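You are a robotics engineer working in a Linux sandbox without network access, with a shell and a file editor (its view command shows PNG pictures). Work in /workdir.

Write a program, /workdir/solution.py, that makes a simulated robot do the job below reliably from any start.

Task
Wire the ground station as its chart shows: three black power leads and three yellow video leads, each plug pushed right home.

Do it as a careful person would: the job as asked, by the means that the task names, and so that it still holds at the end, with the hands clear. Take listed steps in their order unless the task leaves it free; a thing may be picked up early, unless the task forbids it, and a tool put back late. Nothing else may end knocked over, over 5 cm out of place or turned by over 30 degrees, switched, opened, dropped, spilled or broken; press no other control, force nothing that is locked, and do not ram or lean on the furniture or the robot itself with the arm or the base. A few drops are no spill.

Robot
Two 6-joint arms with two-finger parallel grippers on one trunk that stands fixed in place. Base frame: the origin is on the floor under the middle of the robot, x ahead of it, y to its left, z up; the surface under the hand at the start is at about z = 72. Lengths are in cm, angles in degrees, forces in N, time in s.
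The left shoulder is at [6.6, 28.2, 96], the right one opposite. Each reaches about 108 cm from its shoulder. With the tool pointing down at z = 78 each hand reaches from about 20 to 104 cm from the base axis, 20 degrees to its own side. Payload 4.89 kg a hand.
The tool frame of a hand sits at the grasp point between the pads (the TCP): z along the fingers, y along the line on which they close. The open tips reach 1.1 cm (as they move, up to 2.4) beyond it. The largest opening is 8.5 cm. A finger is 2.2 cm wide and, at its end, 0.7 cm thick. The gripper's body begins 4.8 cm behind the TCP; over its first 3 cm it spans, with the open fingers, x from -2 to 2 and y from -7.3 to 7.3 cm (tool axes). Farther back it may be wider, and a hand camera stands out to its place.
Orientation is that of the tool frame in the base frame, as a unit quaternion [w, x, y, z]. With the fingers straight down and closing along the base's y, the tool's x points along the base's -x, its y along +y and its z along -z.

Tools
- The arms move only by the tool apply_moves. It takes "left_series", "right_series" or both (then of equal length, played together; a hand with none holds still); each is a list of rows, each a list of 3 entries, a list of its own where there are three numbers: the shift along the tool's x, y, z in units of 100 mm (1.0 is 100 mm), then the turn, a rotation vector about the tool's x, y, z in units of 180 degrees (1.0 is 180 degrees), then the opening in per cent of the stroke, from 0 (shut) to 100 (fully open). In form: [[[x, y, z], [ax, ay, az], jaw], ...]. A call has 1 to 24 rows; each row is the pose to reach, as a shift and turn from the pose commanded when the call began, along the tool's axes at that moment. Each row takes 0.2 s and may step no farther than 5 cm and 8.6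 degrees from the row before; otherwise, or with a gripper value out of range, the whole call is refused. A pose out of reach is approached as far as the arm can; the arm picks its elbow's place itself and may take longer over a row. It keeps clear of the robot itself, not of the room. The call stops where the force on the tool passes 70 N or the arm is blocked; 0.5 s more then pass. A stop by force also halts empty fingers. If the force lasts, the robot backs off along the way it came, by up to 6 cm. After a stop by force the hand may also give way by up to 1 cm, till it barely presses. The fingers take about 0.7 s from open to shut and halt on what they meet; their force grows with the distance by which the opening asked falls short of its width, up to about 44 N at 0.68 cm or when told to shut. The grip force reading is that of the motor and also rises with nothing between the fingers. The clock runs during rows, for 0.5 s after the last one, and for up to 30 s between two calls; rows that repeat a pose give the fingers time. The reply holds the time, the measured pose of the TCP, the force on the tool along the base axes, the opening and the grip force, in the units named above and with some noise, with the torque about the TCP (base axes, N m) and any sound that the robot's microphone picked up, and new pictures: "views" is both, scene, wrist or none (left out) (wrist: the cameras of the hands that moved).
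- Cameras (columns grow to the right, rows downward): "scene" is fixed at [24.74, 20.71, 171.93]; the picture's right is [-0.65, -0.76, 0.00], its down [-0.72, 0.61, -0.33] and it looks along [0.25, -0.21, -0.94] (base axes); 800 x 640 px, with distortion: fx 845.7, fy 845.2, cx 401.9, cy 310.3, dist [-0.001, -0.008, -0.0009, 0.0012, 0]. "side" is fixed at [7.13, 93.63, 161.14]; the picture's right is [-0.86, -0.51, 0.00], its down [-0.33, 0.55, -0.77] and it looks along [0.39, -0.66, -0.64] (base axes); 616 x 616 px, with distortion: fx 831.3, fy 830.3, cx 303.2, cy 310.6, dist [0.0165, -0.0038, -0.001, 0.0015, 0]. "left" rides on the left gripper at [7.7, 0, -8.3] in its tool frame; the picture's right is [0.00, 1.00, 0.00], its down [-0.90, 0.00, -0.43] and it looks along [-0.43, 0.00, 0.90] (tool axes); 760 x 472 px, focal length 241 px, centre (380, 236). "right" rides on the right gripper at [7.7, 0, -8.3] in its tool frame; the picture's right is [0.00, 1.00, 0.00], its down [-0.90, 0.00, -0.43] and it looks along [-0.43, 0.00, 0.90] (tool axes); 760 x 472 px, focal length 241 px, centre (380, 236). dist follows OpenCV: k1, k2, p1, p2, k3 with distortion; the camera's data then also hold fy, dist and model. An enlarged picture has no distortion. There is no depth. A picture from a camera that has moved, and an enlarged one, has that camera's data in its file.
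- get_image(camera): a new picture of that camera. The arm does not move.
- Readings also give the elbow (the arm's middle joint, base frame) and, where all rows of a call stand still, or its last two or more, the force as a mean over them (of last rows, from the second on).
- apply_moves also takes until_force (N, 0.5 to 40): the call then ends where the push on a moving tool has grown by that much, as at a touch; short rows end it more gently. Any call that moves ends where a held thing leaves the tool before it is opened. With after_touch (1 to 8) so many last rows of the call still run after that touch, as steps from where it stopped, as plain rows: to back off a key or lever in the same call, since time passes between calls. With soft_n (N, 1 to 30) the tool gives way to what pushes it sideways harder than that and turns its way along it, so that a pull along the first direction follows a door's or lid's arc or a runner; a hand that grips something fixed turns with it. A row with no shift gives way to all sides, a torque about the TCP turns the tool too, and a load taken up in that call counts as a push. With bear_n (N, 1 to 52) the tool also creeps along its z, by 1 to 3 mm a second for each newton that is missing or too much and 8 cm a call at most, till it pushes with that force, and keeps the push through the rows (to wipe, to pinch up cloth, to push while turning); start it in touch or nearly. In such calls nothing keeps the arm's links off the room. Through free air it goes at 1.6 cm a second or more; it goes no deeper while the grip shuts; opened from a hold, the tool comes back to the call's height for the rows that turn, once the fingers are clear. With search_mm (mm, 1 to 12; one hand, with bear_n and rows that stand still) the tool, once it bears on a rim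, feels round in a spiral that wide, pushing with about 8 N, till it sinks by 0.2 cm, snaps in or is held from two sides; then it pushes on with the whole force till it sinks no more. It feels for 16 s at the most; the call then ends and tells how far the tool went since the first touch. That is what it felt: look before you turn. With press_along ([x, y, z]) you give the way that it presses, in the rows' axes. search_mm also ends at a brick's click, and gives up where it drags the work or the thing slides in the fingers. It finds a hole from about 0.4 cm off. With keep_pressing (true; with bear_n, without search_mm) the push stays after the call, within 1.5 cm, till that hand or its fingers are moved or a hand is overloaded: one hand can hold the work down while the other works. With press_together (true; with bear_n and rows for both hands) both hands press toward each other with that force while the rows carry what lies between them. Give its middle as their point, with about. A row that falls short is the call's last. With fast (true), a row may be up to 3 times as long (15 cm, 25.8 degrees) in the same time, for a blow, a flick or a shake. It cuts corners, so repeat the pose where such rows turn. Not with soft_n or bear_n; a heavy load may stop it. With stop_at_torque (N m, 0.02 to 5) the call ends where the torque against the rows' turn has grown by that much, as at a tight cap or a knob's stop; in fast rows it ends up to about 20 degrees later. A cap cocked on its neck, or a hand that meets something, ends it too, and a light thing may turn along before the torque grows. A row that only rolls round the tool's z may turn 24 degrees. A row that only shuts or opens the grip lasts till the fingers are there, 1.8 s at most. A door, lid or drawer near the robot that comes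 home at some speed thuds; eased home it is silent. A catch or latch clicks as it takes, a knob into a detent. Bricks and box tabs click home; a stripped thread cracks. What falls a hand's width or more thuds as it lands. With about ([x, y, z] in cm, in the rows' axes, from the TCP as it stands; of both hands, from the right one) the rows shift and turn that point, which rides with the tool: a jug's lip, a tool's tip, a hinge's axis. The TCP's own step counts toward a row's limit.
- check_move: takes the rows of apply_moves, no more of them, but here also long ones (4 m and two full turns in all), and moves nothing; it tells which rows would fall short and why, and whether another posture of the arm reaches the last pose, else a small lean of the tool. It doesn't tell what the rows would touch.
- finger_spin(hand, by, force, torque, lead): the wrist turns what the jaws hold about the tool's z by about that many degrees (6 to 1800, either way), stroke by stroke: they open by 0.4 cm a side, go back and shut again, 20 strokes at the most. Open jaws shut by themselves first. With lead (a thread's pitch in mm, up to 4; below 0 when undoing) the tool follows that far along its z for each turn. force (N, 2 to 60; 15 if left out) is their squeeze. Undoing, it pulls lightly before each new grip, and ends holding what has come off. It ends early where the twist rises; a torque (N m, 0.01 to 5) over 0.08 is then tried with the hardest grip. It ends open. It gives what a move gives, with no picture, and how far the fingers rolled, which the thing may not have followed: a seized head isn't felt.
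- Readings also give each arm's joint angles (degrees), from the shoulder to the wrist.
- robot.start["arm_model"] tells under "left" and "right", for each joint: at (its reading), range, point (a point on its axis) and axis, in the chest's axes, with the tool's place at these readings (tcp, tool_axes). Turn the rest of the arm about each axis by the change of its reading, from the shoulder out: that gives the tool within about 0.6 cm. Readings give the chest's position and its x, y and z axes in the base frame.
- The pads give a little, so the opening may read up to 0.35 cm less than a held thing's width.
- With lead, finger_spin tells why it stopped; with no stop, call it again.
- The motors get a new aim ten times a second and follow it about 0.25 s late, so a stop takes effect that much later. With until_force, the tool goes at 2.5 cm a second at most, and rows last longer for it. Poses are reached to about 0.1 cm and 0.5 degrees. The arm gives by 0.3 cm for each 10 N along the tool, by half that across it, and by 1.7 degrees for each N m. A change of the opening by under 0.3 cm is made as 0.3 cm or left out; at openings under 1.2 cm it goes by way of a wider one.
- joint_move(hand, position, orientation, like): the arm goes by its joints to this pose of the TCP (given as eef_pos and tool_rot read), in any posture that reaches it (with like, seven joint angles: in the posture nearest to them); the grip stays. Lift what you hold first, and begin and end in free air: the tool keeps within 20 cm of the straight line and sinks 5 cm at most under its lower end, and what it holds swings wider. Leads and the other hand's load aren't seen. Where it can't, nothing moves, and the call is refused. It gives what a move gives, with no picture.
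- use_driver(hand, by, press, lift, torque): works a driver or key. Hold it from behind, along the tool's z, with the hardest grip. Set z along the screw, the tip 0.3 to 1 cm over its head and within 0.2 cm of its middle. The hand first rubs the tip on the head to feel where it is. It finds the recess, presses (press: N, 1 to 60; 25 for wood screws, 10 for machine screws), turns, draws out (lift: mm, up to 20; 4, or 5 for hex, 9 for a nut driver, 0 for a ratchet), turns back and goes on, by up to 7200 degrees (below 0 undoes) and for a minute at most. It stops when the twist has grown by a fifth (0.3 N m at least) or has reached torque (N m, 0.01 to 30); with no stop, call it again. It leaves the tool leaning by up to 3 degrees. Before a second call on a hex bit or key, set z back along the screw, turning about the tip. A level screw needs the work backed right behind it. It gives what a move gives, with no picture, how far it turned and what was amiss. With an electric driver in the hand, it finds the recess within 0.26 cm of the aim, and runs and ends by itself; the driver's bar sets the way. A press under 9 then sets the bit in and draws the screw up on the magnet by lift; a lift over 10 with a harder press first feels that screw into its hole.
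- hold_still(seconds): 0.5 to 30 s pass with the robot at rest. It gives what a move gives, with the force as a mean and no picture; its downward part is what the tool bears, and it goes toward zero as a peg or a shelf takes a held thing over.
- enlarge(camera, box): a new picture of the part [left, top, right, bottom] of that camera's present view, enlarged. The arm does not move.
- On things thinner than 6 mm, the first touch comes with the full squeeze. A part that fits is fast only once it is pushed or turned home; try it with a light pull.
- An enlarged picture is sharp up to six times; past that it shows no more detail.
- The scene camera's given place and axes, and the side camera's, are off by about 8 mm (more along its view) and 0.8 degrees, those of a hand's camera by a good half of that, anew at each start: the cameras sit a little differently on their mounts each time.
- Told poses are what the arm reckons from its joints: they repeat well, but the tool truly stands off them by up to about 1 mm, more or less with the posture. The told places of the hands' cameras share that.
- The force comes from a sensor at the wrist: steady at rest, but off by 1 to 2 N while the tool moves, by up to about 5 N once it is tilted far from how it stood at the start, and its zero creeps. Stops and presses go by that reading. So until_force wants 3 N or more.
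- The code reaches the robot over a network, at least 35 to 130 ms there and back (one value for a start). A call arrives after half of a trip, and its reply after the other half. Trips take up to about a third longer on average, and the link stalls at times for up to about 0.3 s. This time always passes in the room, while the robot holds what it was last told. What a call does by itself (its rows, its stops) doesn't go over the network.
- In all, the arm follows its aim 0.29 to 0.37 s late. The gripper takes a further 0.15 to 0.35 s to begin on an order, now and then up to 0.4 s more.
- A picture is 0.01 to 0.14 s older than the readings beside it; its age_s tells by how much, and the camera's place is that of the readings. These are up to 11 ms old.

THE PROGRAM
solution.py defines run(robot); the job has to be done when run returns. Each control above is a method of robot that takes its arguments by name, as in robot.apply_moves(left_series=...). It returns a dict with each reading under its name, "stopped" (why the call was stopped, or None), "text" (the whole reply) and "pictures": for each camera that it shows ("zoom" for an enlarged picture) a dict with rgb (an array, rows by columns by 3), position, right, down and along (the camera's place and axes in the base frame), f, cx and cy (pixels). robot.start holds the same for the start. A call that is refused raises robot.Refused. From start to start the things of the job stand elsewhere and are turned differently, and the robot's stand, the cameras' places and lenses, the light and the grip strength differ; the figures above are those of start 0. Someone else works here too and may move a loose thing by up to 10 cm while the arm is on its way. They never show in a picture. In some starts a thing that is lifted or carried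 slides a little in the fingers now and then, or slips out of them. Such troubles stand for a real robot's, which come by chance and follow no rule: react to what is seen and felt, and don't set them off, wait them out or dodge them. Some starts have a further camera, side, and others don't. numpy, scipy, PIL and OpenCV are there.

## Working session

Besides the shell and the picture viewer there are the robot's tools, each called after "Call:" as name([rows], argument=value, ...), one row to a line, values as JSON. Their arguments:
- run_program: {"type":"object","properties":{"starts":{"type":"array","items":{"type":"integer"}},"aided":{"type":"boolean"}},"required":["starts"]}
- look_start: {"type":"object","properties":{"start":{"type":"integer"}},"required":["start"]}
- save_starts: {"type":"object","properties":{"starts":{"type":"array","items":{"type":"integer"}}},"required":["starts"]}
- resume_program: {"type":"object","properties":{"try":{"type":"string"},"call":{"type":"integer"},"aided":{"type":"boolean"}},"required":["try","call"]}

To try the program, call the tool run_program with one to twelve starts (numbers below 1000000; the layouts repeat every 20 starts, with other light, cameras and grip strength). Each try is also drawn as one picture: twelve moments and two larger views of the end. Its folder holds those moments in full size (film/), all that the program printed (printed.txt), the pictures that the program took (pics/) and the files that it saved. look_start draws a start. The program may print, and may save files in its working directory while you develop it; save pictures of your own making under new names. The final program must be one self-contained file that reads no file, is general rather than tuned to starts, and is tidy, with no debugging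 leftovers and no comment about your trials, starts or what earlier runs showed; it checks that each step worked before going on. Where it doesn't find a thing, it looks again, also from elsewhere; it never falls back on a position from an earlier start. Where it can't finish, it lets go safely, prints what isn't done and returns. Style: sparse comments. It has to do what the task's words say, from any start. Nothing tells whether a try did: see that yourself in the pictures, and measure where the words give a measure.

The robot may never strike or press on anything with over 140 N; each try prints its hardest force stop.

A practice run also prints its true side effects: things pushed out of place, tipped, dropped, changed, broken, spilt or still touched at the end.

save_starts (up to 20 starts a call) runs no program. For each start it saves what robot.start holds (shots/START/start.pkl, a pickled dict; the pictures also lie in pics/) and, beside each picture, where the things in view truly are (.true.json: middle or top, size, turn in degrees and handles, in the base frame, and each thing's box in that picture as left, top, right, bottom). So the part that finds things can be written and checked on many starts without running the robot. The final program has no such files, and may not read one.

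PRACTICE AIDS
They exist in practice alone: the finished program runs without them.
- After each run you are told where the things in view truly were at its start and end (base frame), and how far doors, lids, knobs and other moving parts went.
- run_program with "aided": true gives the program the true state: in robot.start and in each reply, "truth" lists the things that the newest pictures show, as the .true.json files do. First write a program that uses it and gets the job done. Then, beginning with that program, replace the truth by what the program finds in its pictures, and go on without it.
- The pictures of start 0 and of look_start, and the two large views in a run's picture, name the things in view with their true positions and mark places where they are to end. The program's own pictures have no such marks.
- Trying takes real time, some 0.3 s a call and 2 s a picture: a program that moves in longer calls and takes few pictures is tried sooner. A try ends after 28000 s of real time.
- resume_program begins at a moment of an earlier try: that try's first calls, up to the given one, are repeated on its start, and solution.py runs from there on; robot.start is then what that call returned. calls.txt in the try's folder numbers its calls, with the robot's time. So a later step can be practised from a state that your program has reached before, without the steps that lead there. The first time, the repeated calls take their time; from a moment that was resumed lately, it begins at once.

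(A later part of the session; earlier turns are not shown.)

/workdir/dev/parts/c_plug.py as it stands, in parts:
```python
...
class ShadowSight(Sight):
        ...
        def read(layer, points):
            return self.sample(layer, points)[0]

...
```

```bash
cd /workdir && wc -l solution.py dev/parts/* && cat dev/parts/a_head.py && cat dev/parts/e_job.py
```

```text
  1228 solution.py
    92 dev/parts/a_head.py
    93 dev/parts/b_view.py
    96 dev/parts/c_board.py
   278 dev/parts/c_plug.py
   140 dev/parts/d_arms.py
   547 dev/parts/e_job.py
    33 dev/parts/z_rec.py
  2507 total
"""Wires the ground station with two hands.

Each lead is lifted off the table, both of its plugs are taken in the air as
they hang, and the plugs are then pushed home one after the other.
"""
from collections import Counter, namedtuple

import cv2
import numpy as np
from scipy import ndimage
from scipy.optimize import least_squares
from scipy.spatial.transform import Rotation

HANDS = ("left", "right")
SIDE = {"left": 1, "right": -1}
OTHER = {"left": "right", "right": "left"}
UP = np.array([0.0, 0.0, 1.0])

# Board frame: origin at the hub's 9 V socket, x to the back, y to the left.
SOCKETS = {
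    "red VIDEO": (5.2, 21.0), "red 9 V": (0.2, 21.0),
    "blue VIDEO": (5.2, 13.0), "blue 5 V": (0.2, 13.0),
    "IN A": (6.3, 4.8), "IN B": (6.3, 0.0), "OUT": (6.3, -4.8),
    "hub 5 V": (0.0, 4.8), "hub 9 V": (0.0, 0.0), "hub 12 V": (0.0, -4.8),
    "monitor VIDEO": (0.4, -13.5), "monitor 12 V": (0.4, -19.5),
}
# The chart, back row first. Each hand seats the plug on its side; `trail` is where the slack goes.
Lead = namedtuple("Lead", "kind left right first trail")
WIRING = (
    Lead("video", "blue VIDEO", "IN A", "right", 4.5),
    Lead("video", "red VIDEO", "IN B", "right", 4.5),
    Lead("video", "OUT", "monitor VIDEO", "left", -2.0),
    Lead("power", "blue 5 V", "hub 5 V", "right", -2.0),
    Lead("power", "red 9 V", "hub 9 V", "right", -2.0),
    Lead("power", "hub 12 V", "monitor 12 V", "left", -2.0),
)
BOXES = {"red": (-3.2, 8.4, 18.0, 24.0), "blue": (-3.2, 8.4, 10.0, 16.0),
         "yellow": (3.2, 8.5, -7.2, 7.2)}
TABLE_Z = 72.0
PANEL_HEIGHT = 3.4
BOARD_FRONT = -4.5

PLUG_RADIUS, BODY, RELIEF = 0.6, 2.6, 1.1
PIN = {"video": 1.3, "power": 0.9}

FINGER_CORNER = np.array([1.1, 0.0, 2.4])
STROKE = 8.5
PUSH = 36
ROWS = 24
CAMERA_PLACE = np.array([7.75, 0.0, -8.3])
CAMERA_AXES = np.array([[0.0, 1.0, 0.0], [-0.902, 0.0, -0.431], [-0.431, 0.0, 0.902]]).T
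CAMERA_SIZE = np.array([760.0, 472.0])
CAMERA_FOCAL = 241.3
PIXEL_OFFSET = 0.5


class Trouble(Exception):
    """A step did not work."""


class OutOfReach(Trouble):
    """An arm did not get to its goal."""


def unit(v):
    v = np.asarray(v, float)
    return v / np.linalg.norm(v, axis=-1, keepdims=True)


def turn(vector):
    return Rotation.from_rotvec(vector).as_matrix()


def about_z(degrees):
    return turn(UP * np.radians(degrees))


def angle_between(a, b):
    return np.degrees(np.arccos(np.clip(unit(a) @ unit(b), -1, 1)))


def tool_axes(yaw, lean, axis=-UP):
    """The tool leans off `axis` to its camera's side, which at yaw 0 faces the robot."""
    out = about_z(yaw) @ [-1.0, 0.0, 0.0]
    out = unit(out - axis * (axis @ out))
    c, s = np.cos(np.radians(lean)), np.sin(np.radians(lean))
    x, z = axis * s + out * c, axis * c - out * s
    return np.stack([x, np.cross(z, x), z], 1)


def yaw_of(axes):
    return np.degrees(np.arctan2(-axes[0, 1], axes[1, 1]))


def grasp(degrees):
    """A plug in the tool frame, fit for pushing in: at a slant to the fingers and clear of their tips."""
    axis = turn([0, np.radians(degrees), 0]) @ UP
    through = 1.88 * UP
    return Plug(through + axis * ((FINGER_CORNER - through) @ axis + 0.5), axis)


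def slant(plug):
    return np.degrees(np.arctan2(plug.axis[0], plug.axis[2]))


GRASP = grasp(30)
PICKED = Plug([BODY / 2, 0.0, FINGER_CORNER[2] - 0.3], [1.0, 0.0, 0.0])
DROP = 34.0
HOME_GAP = 0.09
SURVEY = ((0, 0, 16), (70, 10, 16), (45, 35, 16), (0, 35, 9), (-45, 35, 16), (-70, 10, 16))
Choice = namedtuple("Choice", "merit plug room")


class Job:
    def __init__(self, robot):
        self.arms = Arms(robot)
        self.board = None
        self.boards = {}
        self.held = dict.fromkeys(HANDS)
        self.seated = set()
        self.missed = []

    def spot(self, aside=0.0, height=2.5):
        """Places round the point before the board where plugs are taken as they hang."""
        return self.board.at(-15, np.clip(-self.board.origin[1], -10, 10) + aside, height)

    def axes(self, hand, out, lean=0.0, axis=-UP):
        """Tool axes with the camera turned `out` degrees to the hand's own side."""
        return tool_axes(self.board.yaw - SIDE[hand] * out, lean, axis)

    def holding(self, hand, shoulder, out, plug=None, axis=-UP, back=0.0):
        """The pose that puts a plug in the hand at `shoulder`, pointing along `axis`."""
        plug = plug or self.held[hand] or GRASP
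        axes = self.axes(hand, out, slant(plug), axis)
        return shoulder - axes @ (plug.shoulder + [0, 0, back]), axes

    def trailing(self, hand, place, out):
        """The pose that holds a plug near level, its cord hanging down from `place`.

        A sharper bend would leave a kink in the cord.
        """
        plug = self.held[hand] or PICKED
        axes = self.axes(hand, out, slant(plug) - 67)
        return place - axes @ plug.at(-BODY - RELIEF) + 3.8 * self.axes(hand, out)[:, 0], axes

    def raised(self, hand, height):
        return self.arms.shifted(hand, UP * max(0.0, self.board.origin[2] + height - self.arms.pose(hand)[0][2]))

    def socket(self, hand, lead):
        return self.boards[hand].at(*SOCKETS[getattr(lead, hand)])

    def holds(self, hand):
        return self.arms.opening[hand] == 0 and self.arms.width(hand) > 0.2

    def park(self, *hands):
        goals = {}
        for hand in hands:
            home = self.board.at(-18, SIDE[hand] * 45, 30), self.axes(hand, 0)
            x, _, z = self.board.local(self.arms.pose(hand)[0])
            if x > -8 and z < 16 and self.seated:
                self.rise(hand, 18)
            if np.linalg.norm(self.arms.pose(hand)[0] - home[0]) > 2:
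                goals[hand] = [self.raised(hand, 18), home]
        try:
            if goals:
                self.arms.move(goals)
        except OutOfReach:
            for hand, poses in goals.items():
                self.arms.unfold(hand, poses[-1])

    def rise(self, hand, height):
        """Lifts the hand out of the cords, stepping aside if one of them holds it back."""
        arms = self.arms
        floor = arms.pose(hand)[0][2]
        for aside in (11, -18, 18, -11):
            if arms.feel(hand, self.raised(hand, height), 4.5):
                return
            arms.go(hand, arms.shifted(hand, UP * max(-2.5, floor - arms.pose(hand)[0][2])), speed=8)
            arms.feel(hand, arms.shifted(hand, SIDE[hand] * aside * self.board.axes[:, 1]), 4.5)
        arms.go(hand, self.raised(hand, height), speed=8)

    def release(self, hand, opening):
        self.held[hand] = None
        self.arms.grip(hand, opening)
        self.arms.go(hand, self.arms.shifted(hand, -5.5 * self.arms.pose(hand)[1][:, 2]))

    def find_board(self):
        pictures = self.arms.robot.start["pictures"]
        score, self.board = guess_board([View(pictures[c]) for c in ("scene",) + HANDS])
        if score < 0.5:
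            self.park(*HANDS)
            score, self.board = guess_board([self.arms.look(c) for c in ("scene",) + HANDS])
        self.park(*HANDS)
        for hand in HANDS:
            self.survey(hand)

    def survey(self, hand):
        """Measures the board and the camera's mount, in this hand's own reckoning."""
        views, sightings = [], []
        for _ in range(3):
            for out, lean, distance in SURVEY:
                axes = self.axes(hand, out, lean)
                self.arms.go(hand, (self.board.at(1, SIDE[hand] * 2) - axes @ [5.2, 0, distance], axes))
                view = self.arms.look(hand)
                seen = sight_sockets(view, settle_board(view, self.board))
                if len(seen) >= 4:
                    views.append(view)
                    sightings.append(seen)
            if len(views) >= 4:
                board, mount, misfit = calibrate(views, sightings, self.board)
                dev('survey', hand, [len(s) for s in sightings], board.origin, board.yaw, misfit)  #DEV
                if misfit < 0.4:
                    self.board = self.boards[hand] = board
                    self.arms.mount[hand] = mount
                    note('cal', mount=self.arms.mount, boards={h: (b.origin, b.yaw) for h, b in self.boards.items()})  #DEV
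                    return self.park(hand)
            self.board = guess_board(views + [self.arms.look("scene")])[1]
        raise Trouble("the sockets were not found")

    def failures(self, plug):
        return sum(np.linalg.norm(plug.middle - p) < 1.2 for p in self.missed)

    def plugs_on_table(self, hand, kind, view, xs, ys):
        board = self.boards[hand]
        sights = {"video": Sight(view, "video"), "power": ShadowSight(view)}
        rated = []
        for plug in lying_plugs(sights[kind], board.grid(xs, ys, PLUG_RADIUS - PANEL_HEIGHT)):
            x, forward = board.local(plug.middle)[0], abs(plug.axis @ board.axes[:, 0])
            cramped = np.clip(x + 1.2 * forward + 2.1 * np.sqrt(1 - forward ** 2) - BOARD_FRONT + 0.3, 0, 1)
            left, right = crowding(plug, sights.values())
            merit = 2.5 * min(plug.score, 0.8) - 1 - 0.75 * (left + right) - cramped - 0.25 * self.failures(plug)
            if kind == "power" and x > -12 and plug.score > 0.6:
                # The loops of the front row will hang over this place later.
                merit += 0.55
            rated.append(Choice(merit, plug, np.cross(UP, plug.axis) * (1 if left < right else -1)))
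        rated.sort(key=lambda choice: -choice.merit)
        dev('table', [(round(m, 2), round(p.score, 2), board.local(p.middle)[:2]) for m, p, _ in rated[:4]])  #DEV
        return rated

    def choose_plug(self, kind):
        first = "left" if kind == "video" else "right"
        rated = []
        for hand, y, factor in ((first, -5, 2.0), (OTHER[first], 20, 1.7), (first, 12, 1.5), (first, 28, 1.3)):
            y *= SIDE[hand]
            self.park(OTHER[hand])
            self.arms.opening[hand] = 5.0
            self.arms.go(hand, self.raised(hand, 18), (self.board.at(-8, y, 22), self.axes(hand, 0, -10)))
            view = self.arms.zoom(hand, self.board.at(-16, y, -PANEL_HEIGHT), factor)
            xs, ys = np.arange(-29, BOARD_FRONT, 0.2), y + np.arange(-30, 30, 0.2)
            rated += self.plugs_on_table(hand, kind, view, xs, ys)
            if any(choice.merit > 0.6 for choice in rated):
                break
        if not rated:
            raise Trouble(f"no {kind} plug is in view")
        return max(rated, key=lambda choice: choice.merit)

    def over(self, plug, height):
        axes = tool_axes(np.degrees(np.arctan2(-plug.axis[1], -plug.axis[0])), 0)
        return plug.middle + UP * (PICKED.middle[2] + height), axes

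    def look_closer(self, kind, choice):
        """Brings the hand that suits a lying plug over it; gives that hand and the plug as seen from there."""
        for second_look in (False, True):
            plug = choice.plug
            hand = "right" if plug.axis[1] < 0 else "left"
            self.park(OTHER[hand])
            self.arms.opening[hand] = 5.0
            self.arms.go(hand, self.raised(hand, 18), self.over(plug, 12))
            x, y, _ = self.boards[hand].local(plug.middle)
            span = np.arange(-5, 5, 0.15)
            rated = self.plugs_on_table(hand, kind, self.arms.zoom(hand, plug.middle, 3), x + span, y + span)
            for seen in rated:
                if np.linalg.norm(seen.plug.middle - plug.middle) < 1.0 and seen.plug.axis @ plug.axis > 0.9:
                    return hand, seen
            self.missed.append(plug.middle)
            if not rated:
                break
            if second_look and len(self.missed) > 2:
                # Where the pictures keep disagreeing, the fingers have to tell.
                return hand, choice
            choice = rated[0]
        raise Trouble("the plug is not where it was seen")

    def pinch(self, hand, plug, opening, leeway):
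        """Lowers the fingers to the table and shuts them; False if they land on something."""
        arms = self.arms
        arms.opening[hand] = opening
        arms.go(hand, self.over(plug, 5))
        arms.go(hand, self.over(plug, 2), speed=12)
        arms.feel(hand, self.over(plug, 0), 6)
        if arms.pose(hand)[0][2] > self.over(plug, leeway)[0][2]:
            return False
        arms.grip(hand, 0)
        dev('pinched', hand, self.board.local(plug.middle), arms.width(hand))  #DEV
        return True

    def drag_clear(self, hand, plug, room):
        """Pulls a hemmed-in plug into the open by its cord."""
        cord = Plug(plug.at(-4.0 - 1.5 * (self.failures(plug) % 3)) + 0.35 * room - 0.15 * UP, plug.axis)
        x, y, z = self.board.local(plug.middle + 4.5 * room + 3.5 * plug.axis)
        goal = Plug(cord.shoulder + self.board.at(np.clip(x, -23, -9), y, z) - plug.middle, plug.axis)
        if self.pinch(hand, cord, 1.6, 0.5):
            self.arms.play(self.arms.plan({hand: [self.over(cord, 2), self.over(goal, 2), self.over(goal, 0.6)]}, 10))
        self.release(hand, 2.0)

    def pick(self, kind):
        arms = self.arms
        hand, (_, plug, room) = self.look_closer(kind, self.choose_plug(kind))
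        shut = self.pinch(hand, plug, 2.3, 0.25)
        if not shut or not 0.9 < arms.width(hand) < 1.45:
            hemmed_in = arms.width(hand) > 0.9
            self.release(hand, 2.3)
            if hemmed_in:
                self.drag_clear(hand, plug, room)
            self.missed.append(plug.middle)
            raise Trouble("the fingers did not close on one plug")
        # Drawn out lengthwise, a lead does not lift others that lie across it.
        y = np.clip(self.board.local(plug.middle)[1] + SIDE[hand] * 16, -16, 16)
        arms.go(hand, self.over(plug, 2.5), speed=10)
        if not arms.feel(hand, self.trailing(hand, self.board.at(-13, y, 18), 80), 5 + self.failures(plug)):
            if self.holds(hand):
                arms.go(hand, self.over(plug, 2.5), self.over(plug, 0.8), speed=10)
            self.release(hand, 3.0)
            self.rise(hand, 18)
            self.missed.append(plug.middle)
            raise Trouble("the lead was held back")
        self.missed = []
        arms.go(hand, self.dangling(hand), gently=True)

    def dangling(self, hand, out=60, rise=0.0):
        """The pose at which the lead's other plug hangs at the spot."""
        return self.trailing(hand, self.spot() + UP * (DROP + rise), out)

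    def hand_over(self, holder, kind):
        arms, taker = self.arms, OTHER[holder]
        self.park(taker)
        if np.linalg.norm(arms.pose(holder)[0] - self.dangling(holder)[0]) > 2:
            self.rise(holder, 44)
            arms.go(holder, self.dangling(holder), gently=True)
        arms.opening[taker] = 5.0
        arms.go(taker, *(self.holding(taker, self.spot(), 110, back=back) for back in (22, 12)))
        self.take(taker, kind)

    def side_by_side(self):
        self.arms.move({h: [self.raised(h, 14), self.holding(h, self.spot(SIDE[h] * 10, 18), 70)]
                        for h in HANDS}, 18)

    def retake(self, hand, kind):
        """Lets this hand's plug hang from the other hand, and takes it anew."""
        holder = OTHER[hand]
        self.side_by_side()
        self.arms.move({holder: [self.dangling(holder)],
                        hand: [self.holding(hand, self.spot(SIDE[hand], 6), 70)]}, 16)
        self.release(hand, 5.0)
        self.take(hand, kind)

    def toward(self, hand, plug, out=60):
        """By how many degrees a hanging plug's pin points toward the hand."""
        return np.degrees(np.arctan2(plug.axis @ self.axes(hand, out)[:, 0], -plug.axis[2]))

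    def grasp_for(self, hand, plug, out=60, lean=36):
        """The grasp at which the hand leans clear of the cord that the plug hangs from."""
        toward = self.toward(hand, plug, out)
        return grasp(max(min(np.clip(lean + toward, 15, 44), 60 + toward), 0))

    def watch(self, hand, kind, guess, reach):
        sights = []
        for out in (120, 90, 60):
            hold = self.grasp_for(hand, guess, out)
            self.arms.go(hand, self.holding(hand, guess.shoulder, out, hold, guess.axis, reach + 2.5))
            if not sights:
                self.arms.wait(3.0)
            sights.append(Sight(self.arms.zoom(hand, guess.middle, 12 / reach), kind))
        if not self.holds(OTHER[hand]):
            raise Trouble("the lead slipped")
        plug = hanging_plug(sights, guess.middle, reach)
        if plug is not None: dev('hanging', hand, self.board.local(plug.shoulder), plug.axis, [s.score(plug.shoulder, plug.axis)[0] for s in sights])  #DEV
        if plug is not None: note('hanging', shoulder=plug.shoulder, axis=plug.axis, middle=guess.middle, reach=reach, kind=kind)  #DEV
        return sights, plug

    def present(self, holder, plug):
        """Raises a crooked plug and turns its pin away from the free hand; gives its new pose."""
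        away = -self.axes(OTHER[holder], 60)[:, 0]
        wanted = np.degrees(np.arctan2(np.cross(plug.axis, away)[2], plug.axis @ away))
        out = np.clip(60 - SIDE[holder] * wanted, -10, 140)
        offset = plug.shoulder - self.spot()
        rise = np.clip(9 - offset[2], 0, 8)
        self.arms.go(holder, self.dangling(holder, out, rise), gently=True)
        return Plug(offset, plug.axis).carried((self.spot() + rise * UP, about_z(SIDE[holder] * (60 - out))))

    def take(self, hand, kind):
        guess, reach, lean, presented = Plug(self.spot(), -UP), 5.5, 36, False
        for attempt in range(6):
            sights, plug = self.watch(hand, kind, guess, reach)
            if plug is None or plug.score < 0.45:
                if plug is not None:
                    guess = Plug(guess.shoulder + (plug.middle - guess.middle) * [0.5, 0.5, 0.9], guess.axis)
                if reach > 6 and not presented:
                    guess, presented = self.present(OTHER[hand], guess), True
                reach = 7.5
                continue
            if not presented and (angle_between(plug.axis, -UP) > 26 or self.toward(hand, plug) > 12):
                guess, presented = self.present(OTHER[hand], plug), True
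                continue
            steady = min(s.score(plug.shoulder, plug.axis)[0] for s in sights) > 0.5
            if steady or attempt:
                if self.close_on(hand, kind, plug, sights, self.grasp_for(hand, plug, lean=lean)):
                    return
                lean = 44
        self.stretch_out(OTHER[hand])
        raise Trouble("the hanging plug could not be taken")

    def close_on(self, hand, kind, plug, sights, hold):
        arms = self.arms
        arms.go(hand, *(self.holding(hand, plug.shoulder, 60, hold, plug.axis, back) for back in (4, 0)), speed=12)
        near = Sight(arms.zoom(hand, plug.middle, 4), kind)
        now = refine(plug, [near], near.view.axes.T[:2], [], reaches=(0.4, 0.25, 0.12))
        dev('close', 'slant', slant(hold), 'toward', self.toward(hand, plug), near.score(plug.shoulder, plug.axis), now.shoulder - plug.shoulder, now.score)  #DEV
        if now.score > 0.25 and np.linalg.norm(now.shoulder - plug.shoulder) < 0.3:
            plug = refine(plug, sights + [near], np.eye(3), np.eye(3)[:2])
            arms.go(hand, self.holding(hand, plug.shoulder, 60, hold, plug.axis))
            arms.grip(hand, 0)
            if abs(arms.width(hand) - 2 * PLUG_RADIUS) < 0.2:
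                self.held[hand] = hold
                if self.check_grasp(hand, kind, arms.zoom(hand, plug.middle, 4)):
                    return True
        self.release(hand, 5.0)
        return False

    def check_grasp(self, hand, kind, view, least_score=0.8):
        """Follows a plug that has slid in the fingers; False if it can no longer be pushed home."""
        pose = self.arms.pose(hand)
        plug, sight = self.held[hand].carried(pose), Sight(view, kind)
        slides = np.arange(-1.0, 1.5, 0.05)
        scores = sight.score(plug.shoulder + slides[:, None] * plug.axis, plug.axis, 0.1, FRONT)
        plug = refine(Plug(plug.at(slides[np.argmax(scores)]), plug.axis), [sight],
                      [plug.axis, pose[1][:, 1]], [], FRONT, (0.12, 0.08))
        dev('grasp', hand, plug.within(pose).shoulder - grasp(slant(self.held[hand])).shoulder, plug.score, self.arms.width(hand))  #DEV
        if plug.score > least_score:
            self.held[hand] = plug.within(pose)
        return 0.15 < (self.held[hand].shoulder - FINGER_CORNER) @ self.held[hand].axis < 1.5

    def aside(self, hand, lead):
        """Where a hand waits with its plug while the other one works at its socket."""
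        offset = self.board.axes @ [lead.trail, SIDE[hand] * 19, 13]
        return self.holding(hand, self.socket(OTHER[hand], lead) + offset, 50)

    def seat(self, hand, lead):
        arms, name, socket = self.arms, getattr(lead, hand), self.socket(hand, lead)

        def above(height, x=0.0, y=0.0):
            shoulder = socket + self.board.axes @ [x, y, PIN[lead.kind] + height]
            return self.holding(hand, shoulder, 12)

        def sweep(reach, height):
            """Circles over the socket, clear of the aerials, so that no cord stays under the plug."""
            angle = np.arange(0, 13, 0.6)
            radius = np.minimum(angle / 6, 1) * reach
            x = np.minimum(radius * np.cos(angle), 0.4 if SOCKETS[name][0] > 5 else reach)
            way = [above(*p) for p in zip(np.maximum(0.6 - angle / 8, height), x, radius * np.sin(angle))]
            if not arms.play({hand: way}, until_force=5):
                arms.go(hand, arms.shifted(hand, 0.2 * UP))
            arms.go(hand, above(0.25), speed=4)

        arms.go(hand, above(9, lead.trail), above(6.5, lead.trail), above(6.5, -1), speed=16)
        for attempt, search in enumerate((5, 8, 10, 12)):
            arms.go(hand, above(4, -1), above(1.2), speed=12)
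            view = arms.zoom(hand, socket + UP * 2, 3.2)
            if not self.check_grasp(hand, lead.kind, view, 0.5 if attempt else 0.8):
                break
            seen = find_socket(view, self.boards[hand], name)
            dev('socket', name, None if seen is None else seen - socket)  #DEV
            if seen is not None and np.linalg.norm(seen - socket) < 0.35:
                socket = seen
            if seen is None or attempt:
                sweep(1.8, 0.1)
            else:
                sweep(1.3, 0.25)
            snapped = arms.push_in(hand, above(0)[0][2], search)
            dev('pushed', self.held[hand].carried(arms.pose(hand)).shoulder - socket, snapped)  #DEV
            if snapped:
                self.release(hand, 2.8)
                gap = self.inspect(hand, socket, lead.kind)
                dev('gap', name, gap)  #DEV
                if gap is None or gap < HOME_GAP:
                    self.seated.add(name)
                    return self.park(hand)
                self.draw_out(hand, socket + UP * gap)
            else:
                arms.go(hand, self.raised(hand, 6.5), speed=6)
        self.held[hand] = None
        raise Trouble(f"the plug did not go into {name}")

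    def inspect(self, hand, socket, kind):
        """A standing plug's gap; as a cord may be in the way, a doubtful one is measured twice."""
        def measure():
            return standing_gap(self.arms.zoom(hand, socket + UP * 2, 3), socket, kind)

        gap = measure()
        if gap is not None and -0.13 < gap < HOME_GAP:
            return gap
        dev('doubt', gap)  #DEV
        self.rise(hand, 18)
        self.face(hand, socket)
        return measure()

    def draw_out(self, hand, shoulder):
        arms = self.arms
        arms.go(hand, *(self.holding(hand, shoulder, 12, back=b) for b in (3, 0)), speed=10)
        arms.grip(hand, 0)
        pops = arms.sounds["pop"]
        arms.go(hand, self.holding(hand, shoulder + UP * 3, 12), speed=4)
        arms.sounds["pop"] = pops
        if not self.holds(hand):
            raise Trouble("the plug could not be drawn out")
        self.held[hand] = GRASP

    def face(self, hand, socket):
        """Brings the open hand to where it sees a socket and can take its plug."""
        self.arms.opening[hand] = 2.8
        self.arms.go(hand, self.raised(hand, 18), self.holding(hand, socket + UP * 10, 12, back=8))
        self.arms.go(hand, self.holding(hand, socket, 12, back=5.5), speed=14)

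    def unplug(self, hand, lead):
        socket = self.socket(hand, lead)
        self.face(hand, socket)
        self.seated.discard(getattr(lead, hand))
        self.draw_out(hand, socket)
        self.arms.go(hand, self.raised(hand, 14), speed=14)

    def recheck(self):
        """Looks at every seated plug, and pushes in again those that have come loose."""
        for lead in WIRING:
            for hand in HANDS:
                name, socket = getattr(lead, hand), self.socket(hand, lead)
                if name in self.seated:
                    self.face(hand, socket)
                    gap = self.inspect(hand, socket, lead.kind)
                    dev('recheck', name, gap)  #DEV
                    if gap is None or gap > 2 * HOME_GAP:
                        self.seated.discard(name)
                        if gap is not None:
                            self.draw_out(hand, socket + UP * gap)
                            self.seat(hand, lead)
                    self.park(hand)

    def stretch_out(self, hand):
        """Lays a hanging lead along the table, its plugs apart."""
        self.park(OTHER[hand])
        way = ((-10, 38), (-10, 28), (10, 3 - PANEL_HEIGHT))
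        self.arms.go(hand, *(self.trailing(hand, self.board.at(-14, SIDE[hand] * y, z), 85) for y, z in way), speed=14)
        self.release(hand, 4.0)

    def lay_down(self):
        holders = [h for h in HANDS if self.holds(h)]
        self.park(*(h for h in HANDS if h not in holders))
        if len(holders) == 2:
            self.side_by_side()
        goals = {}
        for hand in holders:
            y = np.clip(self.board.local(self.arms.pose(hand)[0])[1], -18, 18)
            goals[hand] = [self.raised(hand, 14)] + [
                self.holding(hand, self.board.at(-12, y, z), 70) for z in (10, 1.5 - PANEL_HEIGHT)]
        if goals:
            self.arms.move(goals, 14)
        for hand in holders:
            self.release(hand, 4.0)
        self.park(*HANDS)

    def advance(self, lead):
        """Does the next step for one lead, from whatever state it is in."""
        for hand in HANDS:
            if not self.holds(hand) or abs(self.arms.width(hand) - 2 * PLUG_RADIUS) > 0.25:
                self.held[hand] = None
        holders = [h for h in HANDS if self.holds(h)]
        loose = [h for h in HANDS if getattr(lead, h) not in self.seated]
        poor = [h for h in loose if self.held[h] is None]
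        if len(loose) == 1:
            hand, other = loose[0], OTHER[loose[0]]
            if not poor:
                self.park(other)
                return self.seat(hand, lead)
            if hand in holders:
                self.arms.go(hand, self.raised(hand, 12), self.aside(hand, lead), speed=14)
            else:
                self.park(hand)
            self.unplug(other, lead)
        elif not holders:
            self.pick(lead.kind)
        elif len(holders) == 1:
            self.hand_over(holders[0], lead.kind)
        elif poor:
            self.retake(poor[0], lead.kind)
        else:
            first, second = lead.first, OTHER[lead.first]
            start = self.socket(first, lead) + self.board.axes @ [lead.trail, 0, 13]
            self.side_by_side()
            self.arms.move({first: [self.holding(first, start, 12)], second: [self.aside(second, lead)]}, 16)
            self.seat(first, lead)

    def wired(self, lead):
        return lead.left in self.seated and lead.right in self.seated

    def attempt(self, step, *arguments):
        try:
            step(*arguments)
            return True
        except Trouble as trouble:
            dev('TROUBLE', step.__name__, trouble)  #DEV
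            print(f"{step.__name__}: {trouble}")
            self.arms.wait(1.0)
            return False

    def wire(self, lead):
        dev('LEAD', *lead[:3])  #DEV
        troubles = 0
        while not self.wired(lead) and troubles < 8:
            troubles += not self.attempt(self.advance, lead)
        self.attempt(self.lay_down) or self.attempt(self.lay_down)
        self.arms.look("scene")  #DEV

    def wire_all(self):
        turns = Counter()
        while todo := [lead for lead in WIRING if not self.wired(lead) and turns[lead] < 3]:
            turns[todo[0]] += 1
            self.wire(todo[0])
            if self.arms.sounds.pop("pop", 0):
                self.attempt(self.recheck)
                self.attempt(self.lay_down)


def run(robot):
    robot = Rec(robot)  #DEV
    job = Job(robot)
    if job.attempt(job.find_board) or job.attempt(job.find_board):
        job.wire_all()
    for lead in WIRING:
        if not job.wired(lead):
            print(f"Not done: the {lead.kind} lead from {lead.left} to {lead.right}.")
```

```bash
cd /workdir && python - <<'E'
s=open('dev/chk.py').read()
import re
s=re.sub(r"R=\{201.*?\}\n", "R={48300:((60.4,-0.5),0),7162:((70.4,-0.5),1),90545:((70.4,4.5),1),31427:((65.4,-5.5),2),66810:((65.4,-0.5),2),255073:((70.4,9.5),2),812358:((60.4,4.5),1),4099:((70.4,-0.5),1),530771:((55.4,-0.5),0),19946:((60.4,9.5),1),70317:((65.4,9.5),1),640884:((55.4,4.5),2)}\n", s, flags=re.S).replace('027','028')
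open('dev/chk28.py','w').write(s)
E
python dev/chk28.py
```

```text
(no output)
```

```bash
cd /workdir && cat dev/parts/d_arms.py && cat dev/parts/c_plug.py
```

```text
class Arms:
    """Moves the hands by poses in the base frame."""

    def __init__(self, robot):
        self.robot = robot
        self.reply = robot.start
        self.opening = {h: min(STROKE, self.width(h)) for h in HANDS}
        self.mount = {h: np.zeros(6) for h in HANDS}
        self.sounds = Counter()

    def call(self, control, **arguments):
        try:
            self.reply = getattr(self.robot, control)(**arguments)
        except self.robot.Refused as refusal:
            raise Trouble(refusal) from refusal
        self.sounds.update(s for s in ("snap", "pop") if s in str(self.reply.get("heard")))

    def pose(self, hand):
        w, x, y, z = self.reply[hand + "_tool_rot"]
        return np.array(self.reply[hand + "_eef_pos"], float), Rotation.from_quat([x, y, z, w]).as_matrix()

    def width(self, hand):
        return self.reply[hand + "_gripper_width"]

    def row(self, hand, base, pose):
        shift = base[1].T @ (pose[0] - base[0]) / 10
        spin = Rotation.from_matrix(base[1].T @ pose[1]).as_rotvec() / np.pi
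        return [shift.tolist(), spin.tolist(), float(np.clip(self.opening[hand] / STROKE * 100, 0, 100))]

    def play(self, tracks, **options):
        """Runs the hands through equally long lists of poses; False if that was stopped."""
        base = {h: self.pose(h) for h in tracks}
        length = len(next(iter(tracks.values())))
        for first in range(0, length, ROWS):
            part = {h: track[first:first + ROWS] for h, track in tracks.items()}
            series = {h + "_series": [self.row(h, base[h], pose) for pose in part[h]] for h in part}
            self.call("apply_moves", **series, **options)
            if self.reply["stopped"]:
                return False
            base = {h: part[h][-1] for h in part}
        return True

    def plan(self, goals, speed, gently=False):
        curves = {h: Curve([self.pose(h)] + list(poses), -60 * SIDE[h]) for h, poses in goals.items()}
        for count in range(ROWS if gently else 1, 400):
            s = np.arange(count + 1) / count
            s = s - (1.0 if gently else 0.6) * np.sin(2 * np.pi * s) / (2 * np.pi)
            tracks = {h: [curve.at(t) for t in s] for h, curve in curves.items()}
            if all(small_steps(track, speed * 0.2) for track in tracks.values()):
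                break
        return {h: track[1:] for h, track in tracks.items()}

    def move(self, goals, speed=22.0, gently=False):
        """Takes each hand through its list of poses, all in step; gently, so that nothing swings."""
        if not self.play(self.plan(goals, speed, gently)):
            raise Trouble(self.reply["stopped"])
        for hand, poses in goals.items():
            if np.linalg.norm(self.pose(hand)[0] - poses[-1][0]) > 1.5:
                raise OutOfReach(f"the {hand} hand fell short of its goal")

    def go(self, hand, *poses, speed=22.0, gently=False):
        self.move({hand: poses}, speed, gently)

    def unfold(self, hand, pose):
        x, y, z, w = Rotation.from_matrix(pose[1]).as_quat().tolist()
        self.call("joint_move", hand=hand, position=pose[0].tolist(), orientation=[w, x, y, z],
                  like=list(self.robot.start[hand + "_joint angles"]))

    def feel(self, hand, pose, force):
        """A slow move that ends at a touch; True if the way was free."""
        return self.play(self.plan({hand: [pose]}, 3.0), until_force=force)

    def shifted(self, hand, shift):
        place, axes = self.pose(hand)
        return place + shift, axes

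    def press(self, hand, **options):
        pose = self.pose(hand)
        self.play({hand: [pose] * 6}, bear_n=PUSH, press_along=(pose[1].T @ -UP).tolist(), **options)

    def push_in(self, hand, rim, search):
        """Lets a pin find its hole, by light touches or a spiral, and pushes; True if it snapped in."""
        def entered():
            return self.pose(hand)[0][2] < rim - 0.24

        snaps, idle = self.sounds["snap"], self.reply[hand + "_force"][2]
        for _ in range(4):
            if not entered():
                self.feel(hand, self.shifted(hand, -0.8 * UP), 7)
        if not entered():
            dev('search', self.pose(hand)[0][2] - rim)  #DEV
            self.press(hand, search_mm=search)
        if entered() and self.sounds["snap"] == snaps:
            self.press(hand)
            self.go(hand, self.shifted(hand, 0.018 * (self.reply[hand + "_force"][2] - idle) * UP))
        return self.sounds["snap"] > snaps

    def grip(self, hand, opening):
        self.opening[hand] = opening
        self.play({hand: [self.pose(hand)]})

    def wait(self, seconds):
        self.call("hold_still", seconds=seconds)

    def look(self, camera):
        return View(self.robot.get_image(camera=camera)["pictures"][camera], self.mount.get(camera))

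    def zoom(self, hand, point, factor):
        place, axes = self.pose(hand)
        q = (axes.T @ (point - place) - CAMERA_PLACE) @ CAMERA_AXES
        half = CAMERA_SIZE / 2 / factor
        middle = np.clip(CAMERA_SIZE / 2 + CAMERA_FOCAL * q[:2] / max(q[2], 1), half, CAMERA_SIZE - half)
        box = [int(round(v)) for v in (*(middle - half), *(middle + half))]
        return View(self.robot.enlarge(camera=hand, box=box)["pictures"]["zoom"], self.mount[hand])


class Curve:
    """Poses joined by straight lines; the yaw stays within a half turn of `middle`."""

    def __init__(self, poses, middle):
        self.places = [np.asarray(p, float) for p, _ in poses]
        self.yaws = [(yaw_of(axes) - middle + 180) % 360 - 180 + middle for _, axes in poses]
        self.tilts = [about_z(-yaw) @ axes for yaw, (_, axes) in zip(self.yaws, poses)]
        self.spins = [Rotation.from_matrix(a.T @ b).as_rotvec() for a, b in zip(self.tilts, self.tilts[1:])]

    def at(self, t):
        t = np.clip(t, 0, 1) * len(self.spins)
        i = min(int(t), len(self.spins) - 1)
        t -= i
        yaw = self.yaws[i] + t * (self.yaws[i + 1] - self.yaws[i])
        return (self.places[i] + t * (self.places[i + 1] - self.places[i]),
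                about_z(yaw) @ self.tilts[i] @ turn(self.spins[i] * t))


def small_steps(track, longest):
    least_trace = 1 + 2 * np.cos(np.radians(8.2))
    return all(np.linalg.norm(b[0] - a[0]) <= longest and np.sum(a[1] * b[1]) >= least_trace
               for a, b in zip(track, track[1:]))


def outline_table():
    """A plug's outline: distance along it, radius, angle round it, end, and part."""
    rows = []
    for side, phi in enumerate((0.0, np.pi)):
        rows += [(s, PLUG_RADIUS, phi, 0, side) for s in np.linspace(-0.15, 0.25 - BODY, 7)]
        rows += [(-BODY - s, 0.4 - 0.12 * s, phi, 0, 2 + side) for s in (0.6, 0.8, 1.0)]
    for sign in (1, -1):
        rows += [(0.0, PLUG_RADIUS, np.arccos(sign * w), 1, 4) for w in (0.52, 0.64, 0.76)]
        rows += [(0.04 - BODY, 0.58, np.arccos(sign * 0.84), -1, 5)]
    return np.array(rows).T


ALONG, RADIUS, ROUND, END, PART = outline_table()
PART_MEAN = np.stack([(PART == k) / np.sum(PART == k) for k in range(6)], 1)
# Weights of the two flanks, the two sides of the neck, the front rim, the rear rim and the pin.
WHOLE = np.array([0.17, 0.17, 0.11, 0.11, 0.22, 0.08, 0.14])
FRONT = np.array([0.1, 0.1, 0.0, 0.0, 0.8, 0.0, 0.0])
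CORE = np.array([-0.45, -0.9, -1.3, -1.7, -2.2, -3.1])


def outline(shoulder, axis, eye):
    """Outline points and outward normals of plugs (n by 3) as seen from `eye`."""
    shoulder, axis = shoulder[:, None], axis[:, None]
    centre = shoulder + ALONG[:, None] * axis
    sight = unit(eye - centre)
    facing = np.sum(axis * sight, -1, keepdims=True)
    across = unit(np.cross(axis, sight))
    near, ahead = unit(sight - facing * axis), unit(axis - facing * sight)
    cos, sin = np.cos(ROUND)[:, None], (np.sin(ROUND) * END)[:, None]
    points = centre + RADIUS[:, None] * (cos * across - sin * np.sign(facing) * near)
    normals = cos * across * np.where(END[:, None] == 0, 1, np.abs(facing) + 0.05) + sin * ahead
    ray = unit(points - eye)
    return points, unit(normals - ray * np.sum(normals * ray, -1, keepdims=True))


class Sight:
    def __init__(self, view, kind):
        self.view = view
        image = blur(view.rgb.astype(np.float32), 0.6 + view.focal[0] / 1500)
        red, green, blue = np.moveaxis(image, -1, 0)
        top = image.max(-1)
        if kind == "video":
            yellow = np.minimum(red, 1.2 * green) - blue
            glare = np.clip((green - 236) / 15, 0, 1) * np.clip((np.minimum(red, green) - blue - 12) / 20, 0, 1)
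            self.level = np.maximum(yellow, 140 * glare)
            self.tone = self.level / (top + 12) / 0.25
            self.fill = np.clip((self.tone - 0.6) * 1.6, 0, 1)
            self.strong = 2.0
        else:
            self.level = -top
            self.tone = -np.log(top + 8) / 0.5
            self.fill = np.clip((0.72 - top / np.percentile(top, 90)) * 5, 0, 1)
            self.strong = -np.log(0.25 * np.percentile(top, 90) + 8) / 0.5

    def sample(self, layer, points):
        uv = self.view.project(points)
        values = ndimage.map_coordinates(layer, [uv[..., 1], uv[..., 0]], order=1, mode="nearest")
        return values, self.view.inside(uv)

    def contrast(self, points, normals, gap, core=-np.inf):
        """The step in tone across edges whose inner side is about as strong as `core`."""
        inner, seen = self.sample(self.tone, points - gap * normals)
        outer = self.sample(self.tone, points + gap * normals)[0]
        return np.tanh(inner - outer) * seen * np.clip(1.6 + 1.4 * (inner - core), 0, 1)

    def score(self, shoulder, axis, gap=0.13, weight=WHOLE):
        """How well plugs at these poses match the picture, 1 at best."""
        shoulder, axis = np.broadcast_arrays(np.atleast_2d(shoulder), np.atleast_2d(axis))
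        line = shoulder[:, None] + CORE[:, None] * axis[:, None]
        fill, seen = self.sample(self.fill, line)
        core = np.median(self.sample(self.tone, line)[0], -1, keepdims=True)
        parts = self.contrast(*outline(shoulder, axis, self.view.place), gap, np.minimum(core, self.strong)) @ PART_MEAN
        places = shoulder[:, None] + np.array([[0.45], [0.7]]) * axis[:, None]
        pin = np.tanh(core - self.sample(self.tone, places)[0])
        parts = np.hstack([parts, pin.max(-1, keepdims=True)])
        return np.exp(np.log(0.1 + 0.9 * np.maximum(parts, 0)) @ weight) * (fill * seen).mean(-1)

    def edges(self, plug, reach):
        """The outline, the distance from each point to the picture's edge, and its trust."""
        points, normals = (a[0] for a in outline(plug.shoulder[None], plug.axis[None], self.view.place))
        steps = np.linspace(-1, 1, 41) * (reach + 0.04)
        line = points[:, None] + steps[:, None] * normals[:, None]
        drop, ratio = (-ndimage.gaussian_filter1d(self.sample(layer, line)[0], 1.5, order=1, mode="nearest")
                       for layer in (self.level, self.tone))
        best = np.argmax(ratio * np.exp(-0.5 * (steps / reach) ** 2), 1)
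        near = np.maximum(drop, 0) ** 4 * (np.abs(np.arange(41) - best[:, None]) <= 5) + 1e-12
        shift = near @ steps / near.sum(1)
        trust = np.maximum(self.contrast(points + shift[:, None] * normals, normals, 0.09), 0)
        return points, normals, shift, trust


class ShadowSight(Sight):
    """Knows black plugs on the table by their edges and pins, as their shadows are as dark as they are."""

    def __init__(self, view):
        super().__init__(view, "power")
        scale = view.focal[0] * view.axes[2, 2] / (TABLE_Z + PLUG_RADIUS - view.place[2])
        top = view.rgb.max(-1)
        self.light = blur(np.log(top + 12.0), max(0.7, 0.03 * scale))
        self.lines = line_field(self.light, 0.2 * scale, 0.07 * scale, 0.6 / scale)
        self.bright = cv2.dilate(self.light, disc(0.15 * scale))
        self.dark = np.clip(np.percentile(self.light, 90) - cv2.erode(self.light, disc(0.15 * scale)), 0, 1.2)
        shine = cv2.morphologyEx(top, cv2.MORPH_TOPHAT, disc(view.focal[0] / 115))
        self.glint = np.tanh(cv2.dilate(blur(shine / 40.0, 0.7), disc(view.focal[0] / 140)))

    def sharpness(self, points, normals):
        """How clearly there are sharp edges at these points, from -1 (crosswise) to 1."""
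        way = unit(self.view.project(points + 0.1 * normals) - self.view.project(points)) @ [1, -1j]
        return (self.sample(self.lines, points)[0] * way ** 2).real

    def score(self, shoulder, axis):
        across = unit(np.cross(axis, self.view.place - shoulder))[:, None]

        def at(along, aside=0.0):
            along, aside = (v.reshape(-1, 1) for v in np.meshgrid(along, aside))
            return shoulder[:, None] + along * axis[:, None] + aside * across

        def read(layer, points):
            return self.sample(layer, points)[0]

        points, normals = outline(shoulder, axis, self.view.place)
        edges = self.sharpness(points, normals)
        step = np.tanh(2 * (read(self.light, points + 0.13 * normals) - read(self.light, points - 0.13 * normals)))
        body = read(self.light, at(np.linspace(-0.45, -2.2, 5), [-0.35, 0, 0.35])).reshape(-1, 3, 5)
        pin = read(self.bright, at([0.3, 0.55, 0.75])).min(1)
        return (edges @ PART_MEAN @ [0.27, 0.27, 0.0, 0.0, 0.37, 0.5]
                + 0.18 * step @ PART_MEAN[:, 4]
                + 0.3 * self.sharpness(at([0.25, 0.45, 0.65], [-0.26, 0.26]), across).mean(1)
                + 0.26 * self.sharpness(at([PIN["power"]]), axis[:, None])[:, 0]
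                + 0.4 * np.tanh(1.2 * (pin - np.median(body, (1, 2))))
                + 0.3 * read(self.glint, at([0.45, 0.7])).max(1)
                + 0.34 * read(self.dark, at([-4.0, -4.4])).min(1)
                - 0.2 * np.tanh(4 * body.std(2).mean(1)) - 1.0)


class Plug:
    """The middle of the body's front face, and the way the pin points."""

    def __init__(self, shoulder, axis, score=0.0):
        self.shoulder, self.axis, self.score = np.array(shoulder, float), unit(axis), score
        self.middle = self.at(-BODY / 2)

    def at(self, along):
        return self.shoulder + along * self.axis

    def overlaps(self, other):
        along = np.linspace(-0.3, -BODY, 5)[:, None]
        return np.linalg.norm(self.at(along)[:, None] - other.at(along), axis=-1).min() < 0.75

    def carried(self, pose):
        return Plug(pose[0] + pose[1] @ self.shoulder, pose[1] @ self.axis, self.score)

    def within(self, pose):
        return Plug(pose[1].T @ (self.shoulder - pose[0]), pose[1].T @ self.axis, self.score)


def refine(plug, sights, shifts, swings, weight=WHOLE, reaches=(0.25, 0.18, 0.12, 0.08)):
    """Fits the outline to the pictures' edges, moving the plug only in the given ways."""
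    shifts, swings = (np.reshape(v, (-1, 3)) for v in (shifts, swings))
    for reach in reaches:
        rows, gaps, trusts = [], [], []
        for sight in sights:
            points, normals, shift, trust = sight.edges(plug, reach)
            lever = (points - plug.shoulder) @ plug.axis
            rows.append(np.hstack([normals @ shifts.T, normals @ swings.T * lever[:, None]]))
            gaps.append(shift)
            trusts.append(trust * (PART_MEAN @ weight[:-1] > 0))
        rows, gaps, trusts = np.vstack(rows), np.hstack(gaps), np.hstack(trusts)
        step = np.zeros(rows.shape[1])
        for spread in (1.0, 0.5, 0.25, 0.15):
            w = trusts / (1 + ((rows @ step - gaps) / (spread * reach)) ** 2)
            step = np.linalg.solve((rows.T * w) @ rows + 0.05 * np.eye(len(step)), (rows.T * w) @ gaps)
        plug = Plug(plug.shoulder + step[:len(shifts)] @ shifts, plug.axis + step[len(shifts):] @ swings)
    plug.score = float(np.mean([s.score(plug.shoulder, plug.axis, weight=weight)[0] for s in sights]))
    return plug


def best_matches(sights, middles, axes, count, apart):
    scores = np.array([np.mean([s.score(middles + axis * BODY / 2, axis, 0.19) for s in sights], 0) for axis in axes])
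    best, found = scores.max(0), []
    while len(found) < count and best.size and best.max() > 0.3:
        i = np.argmax(best)
        axis = axes[np.argmax(scores[:, i])]
        found.append(Plug(middles[i] + axis * BODY / 2, axis))
        best[np.linalg.norm(middles - middles[i], axis=1) < apart] = 0
    return found


def hanging_plug(sights, middle, reach):
    span = np.arange(-reach, reach, 0.22)
    places = middle + np.stack(np.meshgrid(span, span, np.arange(-3.6, 6.2, 0.22)), -1).reshape(-1, 3)
    for sight in sights:
        for probe in np.array([[0, 0], [1, 0], [-1, 0], [0, 1], [0, -1]]) @ sight.view.axes.T[:2]:
            fill, seen = sight.sample(sight.fill, places + 0.3 * probe)
            places = places[fill * seen > 0.2]
    rating = 0
    for sight in sights:
        bars = []
        for angle in range(0, 180, 30):
            across, along = (sight.view.axes @ about_z(angle)).T[:2]
            bars.append(sum(sight.contrast(places + step * along + side * PLUG_RADIUS, side, 0.27)
                            for side in (across, -across) for step in (-0.6, 0, 0.6)))
        rating = rating + np.max(bars, 0)
    places = places[np.argsort(-rating)[:1200]]
    best = None
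    for rings in (((0, 1), (11, 6)), ((24, 10), (40, 14), (58, 18))):
        axes = [about_z(360 * i / n) @ turn([np.radians(tilt), 0, 0]) @ -UP for tilt, n in rings for i in range(n)]
        for rough in best_matches(sights, places, axes, 6, 0.5):
            plug = refine(rough, sights, np.eye(3), np.eye(3)[:2])
            if best is None or plug.score > best.score:
                best = plug
        if best is not None and best.score > 0.85:
            break
    return best


def lying_plugs(sight, places):
    cell = np.linalg.norm(places[1, 0] - places[0, 0])
    fill, seen = sight.sample(sight.fill, places)
    tone = sight.sample(sight.tone, places)[0].astype(np.float32)
    thick = cv2.erode(tone, disc(0.33 / cell)) - cv2.morphologyEx(tone, cv2.MORPH_OPEN, disc(1.6 / cell))
    ray = (places - sight.view.place) @ sight.view.axes
    clear_of_fingers = ray[..., 1] < 0.06 * ray[..., 2]
    likely = seen & clear_of_fingers & (fill > 0.2) & (thick > 0.3)
    if not likely.any():
        return []
    across = np.angle(line_field(tone, 0.4 / cell, 0.5 / cell, 0.1)[likely])[:, None] / 2
    axes = unit(np.cos(across) * (places[1, 0] - places[0, 0]) - np.sin(across) * (places[0, 1] - places[0, 0]))
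    middles, axes = np.vstack([places[likely]] * 2), np.vstack([axes, -axes])
    scores = sight.score(middles + axes * BODY / 2, axes)
    found = []
    while len(found) < 24 and scores.max() > -np.inf:
        i = np.argmax(scores)
        found.append(climb(sight, middles[i], axes[i]))
        scores[(np.linalg.norm(middles - middles[i], axis=1) < 0.55) & (axes @ axes[i] > 0)] = -np.inf
    plugs = []
    for plug in sorted(found, key=lambda p: -p.score):
        if plug.score > 0.45 and not any(plug.overlaps(p) for p in plugs):
            plugs.append(plug)
    return plugs


def climb(sight, middle, axis):
    ahead, aside, swing = np.mgrid[-1:2, -1:2, -1:2].reshape(3, -1, 1)
    for step in (0.14, 0.1, 0.06, 0.04):
        side = np.cross(UP, axis)
        middles, axes = middle + step * (ahead * axis + aside * side), unit(axis + 0.8 * step * swing * side)
        scores = sight.score(middles + axes * BODY / 2, axes)
        middle, axis = middles[np.argmax(scores)], axes[np.argmax(scores)]
    return Plug(middle + axis * BODY / 2, axis, scores.max())


def crowding(plug, sights):
    """How much of the room that the fingers need is taken, to the left and right of a lying plug."""
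    cell = 0.1
    along, across = np.mgrid[-30:31, -40:41] * cell
    places = plug.middle - 0.3 * UP + along[..., None] * plug.axis + across[..., None] * np.cross(UP, plug.axis)
    taken = 0
    for sight in sights:
        tone = sight.sample(sight.tone, places)[0].astype(np.float32)
        thin = cv2.morphologyEx(tone, cv2.MORPH_TOPHAT, disc(1.3 / cell))
        taken = np.maximum(taken, np.clip((thin - 1.2) * 1.5, 0, 1))
    return np.array([taken[(np.abs(along) < 1.3) & (np.abs(across - side) < 0.65)].mean() for side in (1.55, -1.55)])


def standing_gap(view, socket, kind):
    """How far a plug stands short of home, by the lit rim of its body; None if there is no plug."""
    if Sight(view, kind).score(socket + 0.05 * UP, -UP)[0] < 0.15:
        return None
    toward = unit((view.place - socket) * [1, 1, 0])
    rim = np.array([about_z(a) @ toward for a in range(-40, 41, 5)]) * (PLUG_RADIUS - 0.04)
    gaps = np.arange(-0.5, 0.9, 0.02)
    image, _ = view.warp(socket + (BODY + gaps)[:, None, None] * UP + rim)
    light = blur(np.log(image.mean(-1) + 12), 1.5)
    step = np.median(light[8:] - light[:-8], 1)
    return gaps[4 + np.argmax(step)]
```

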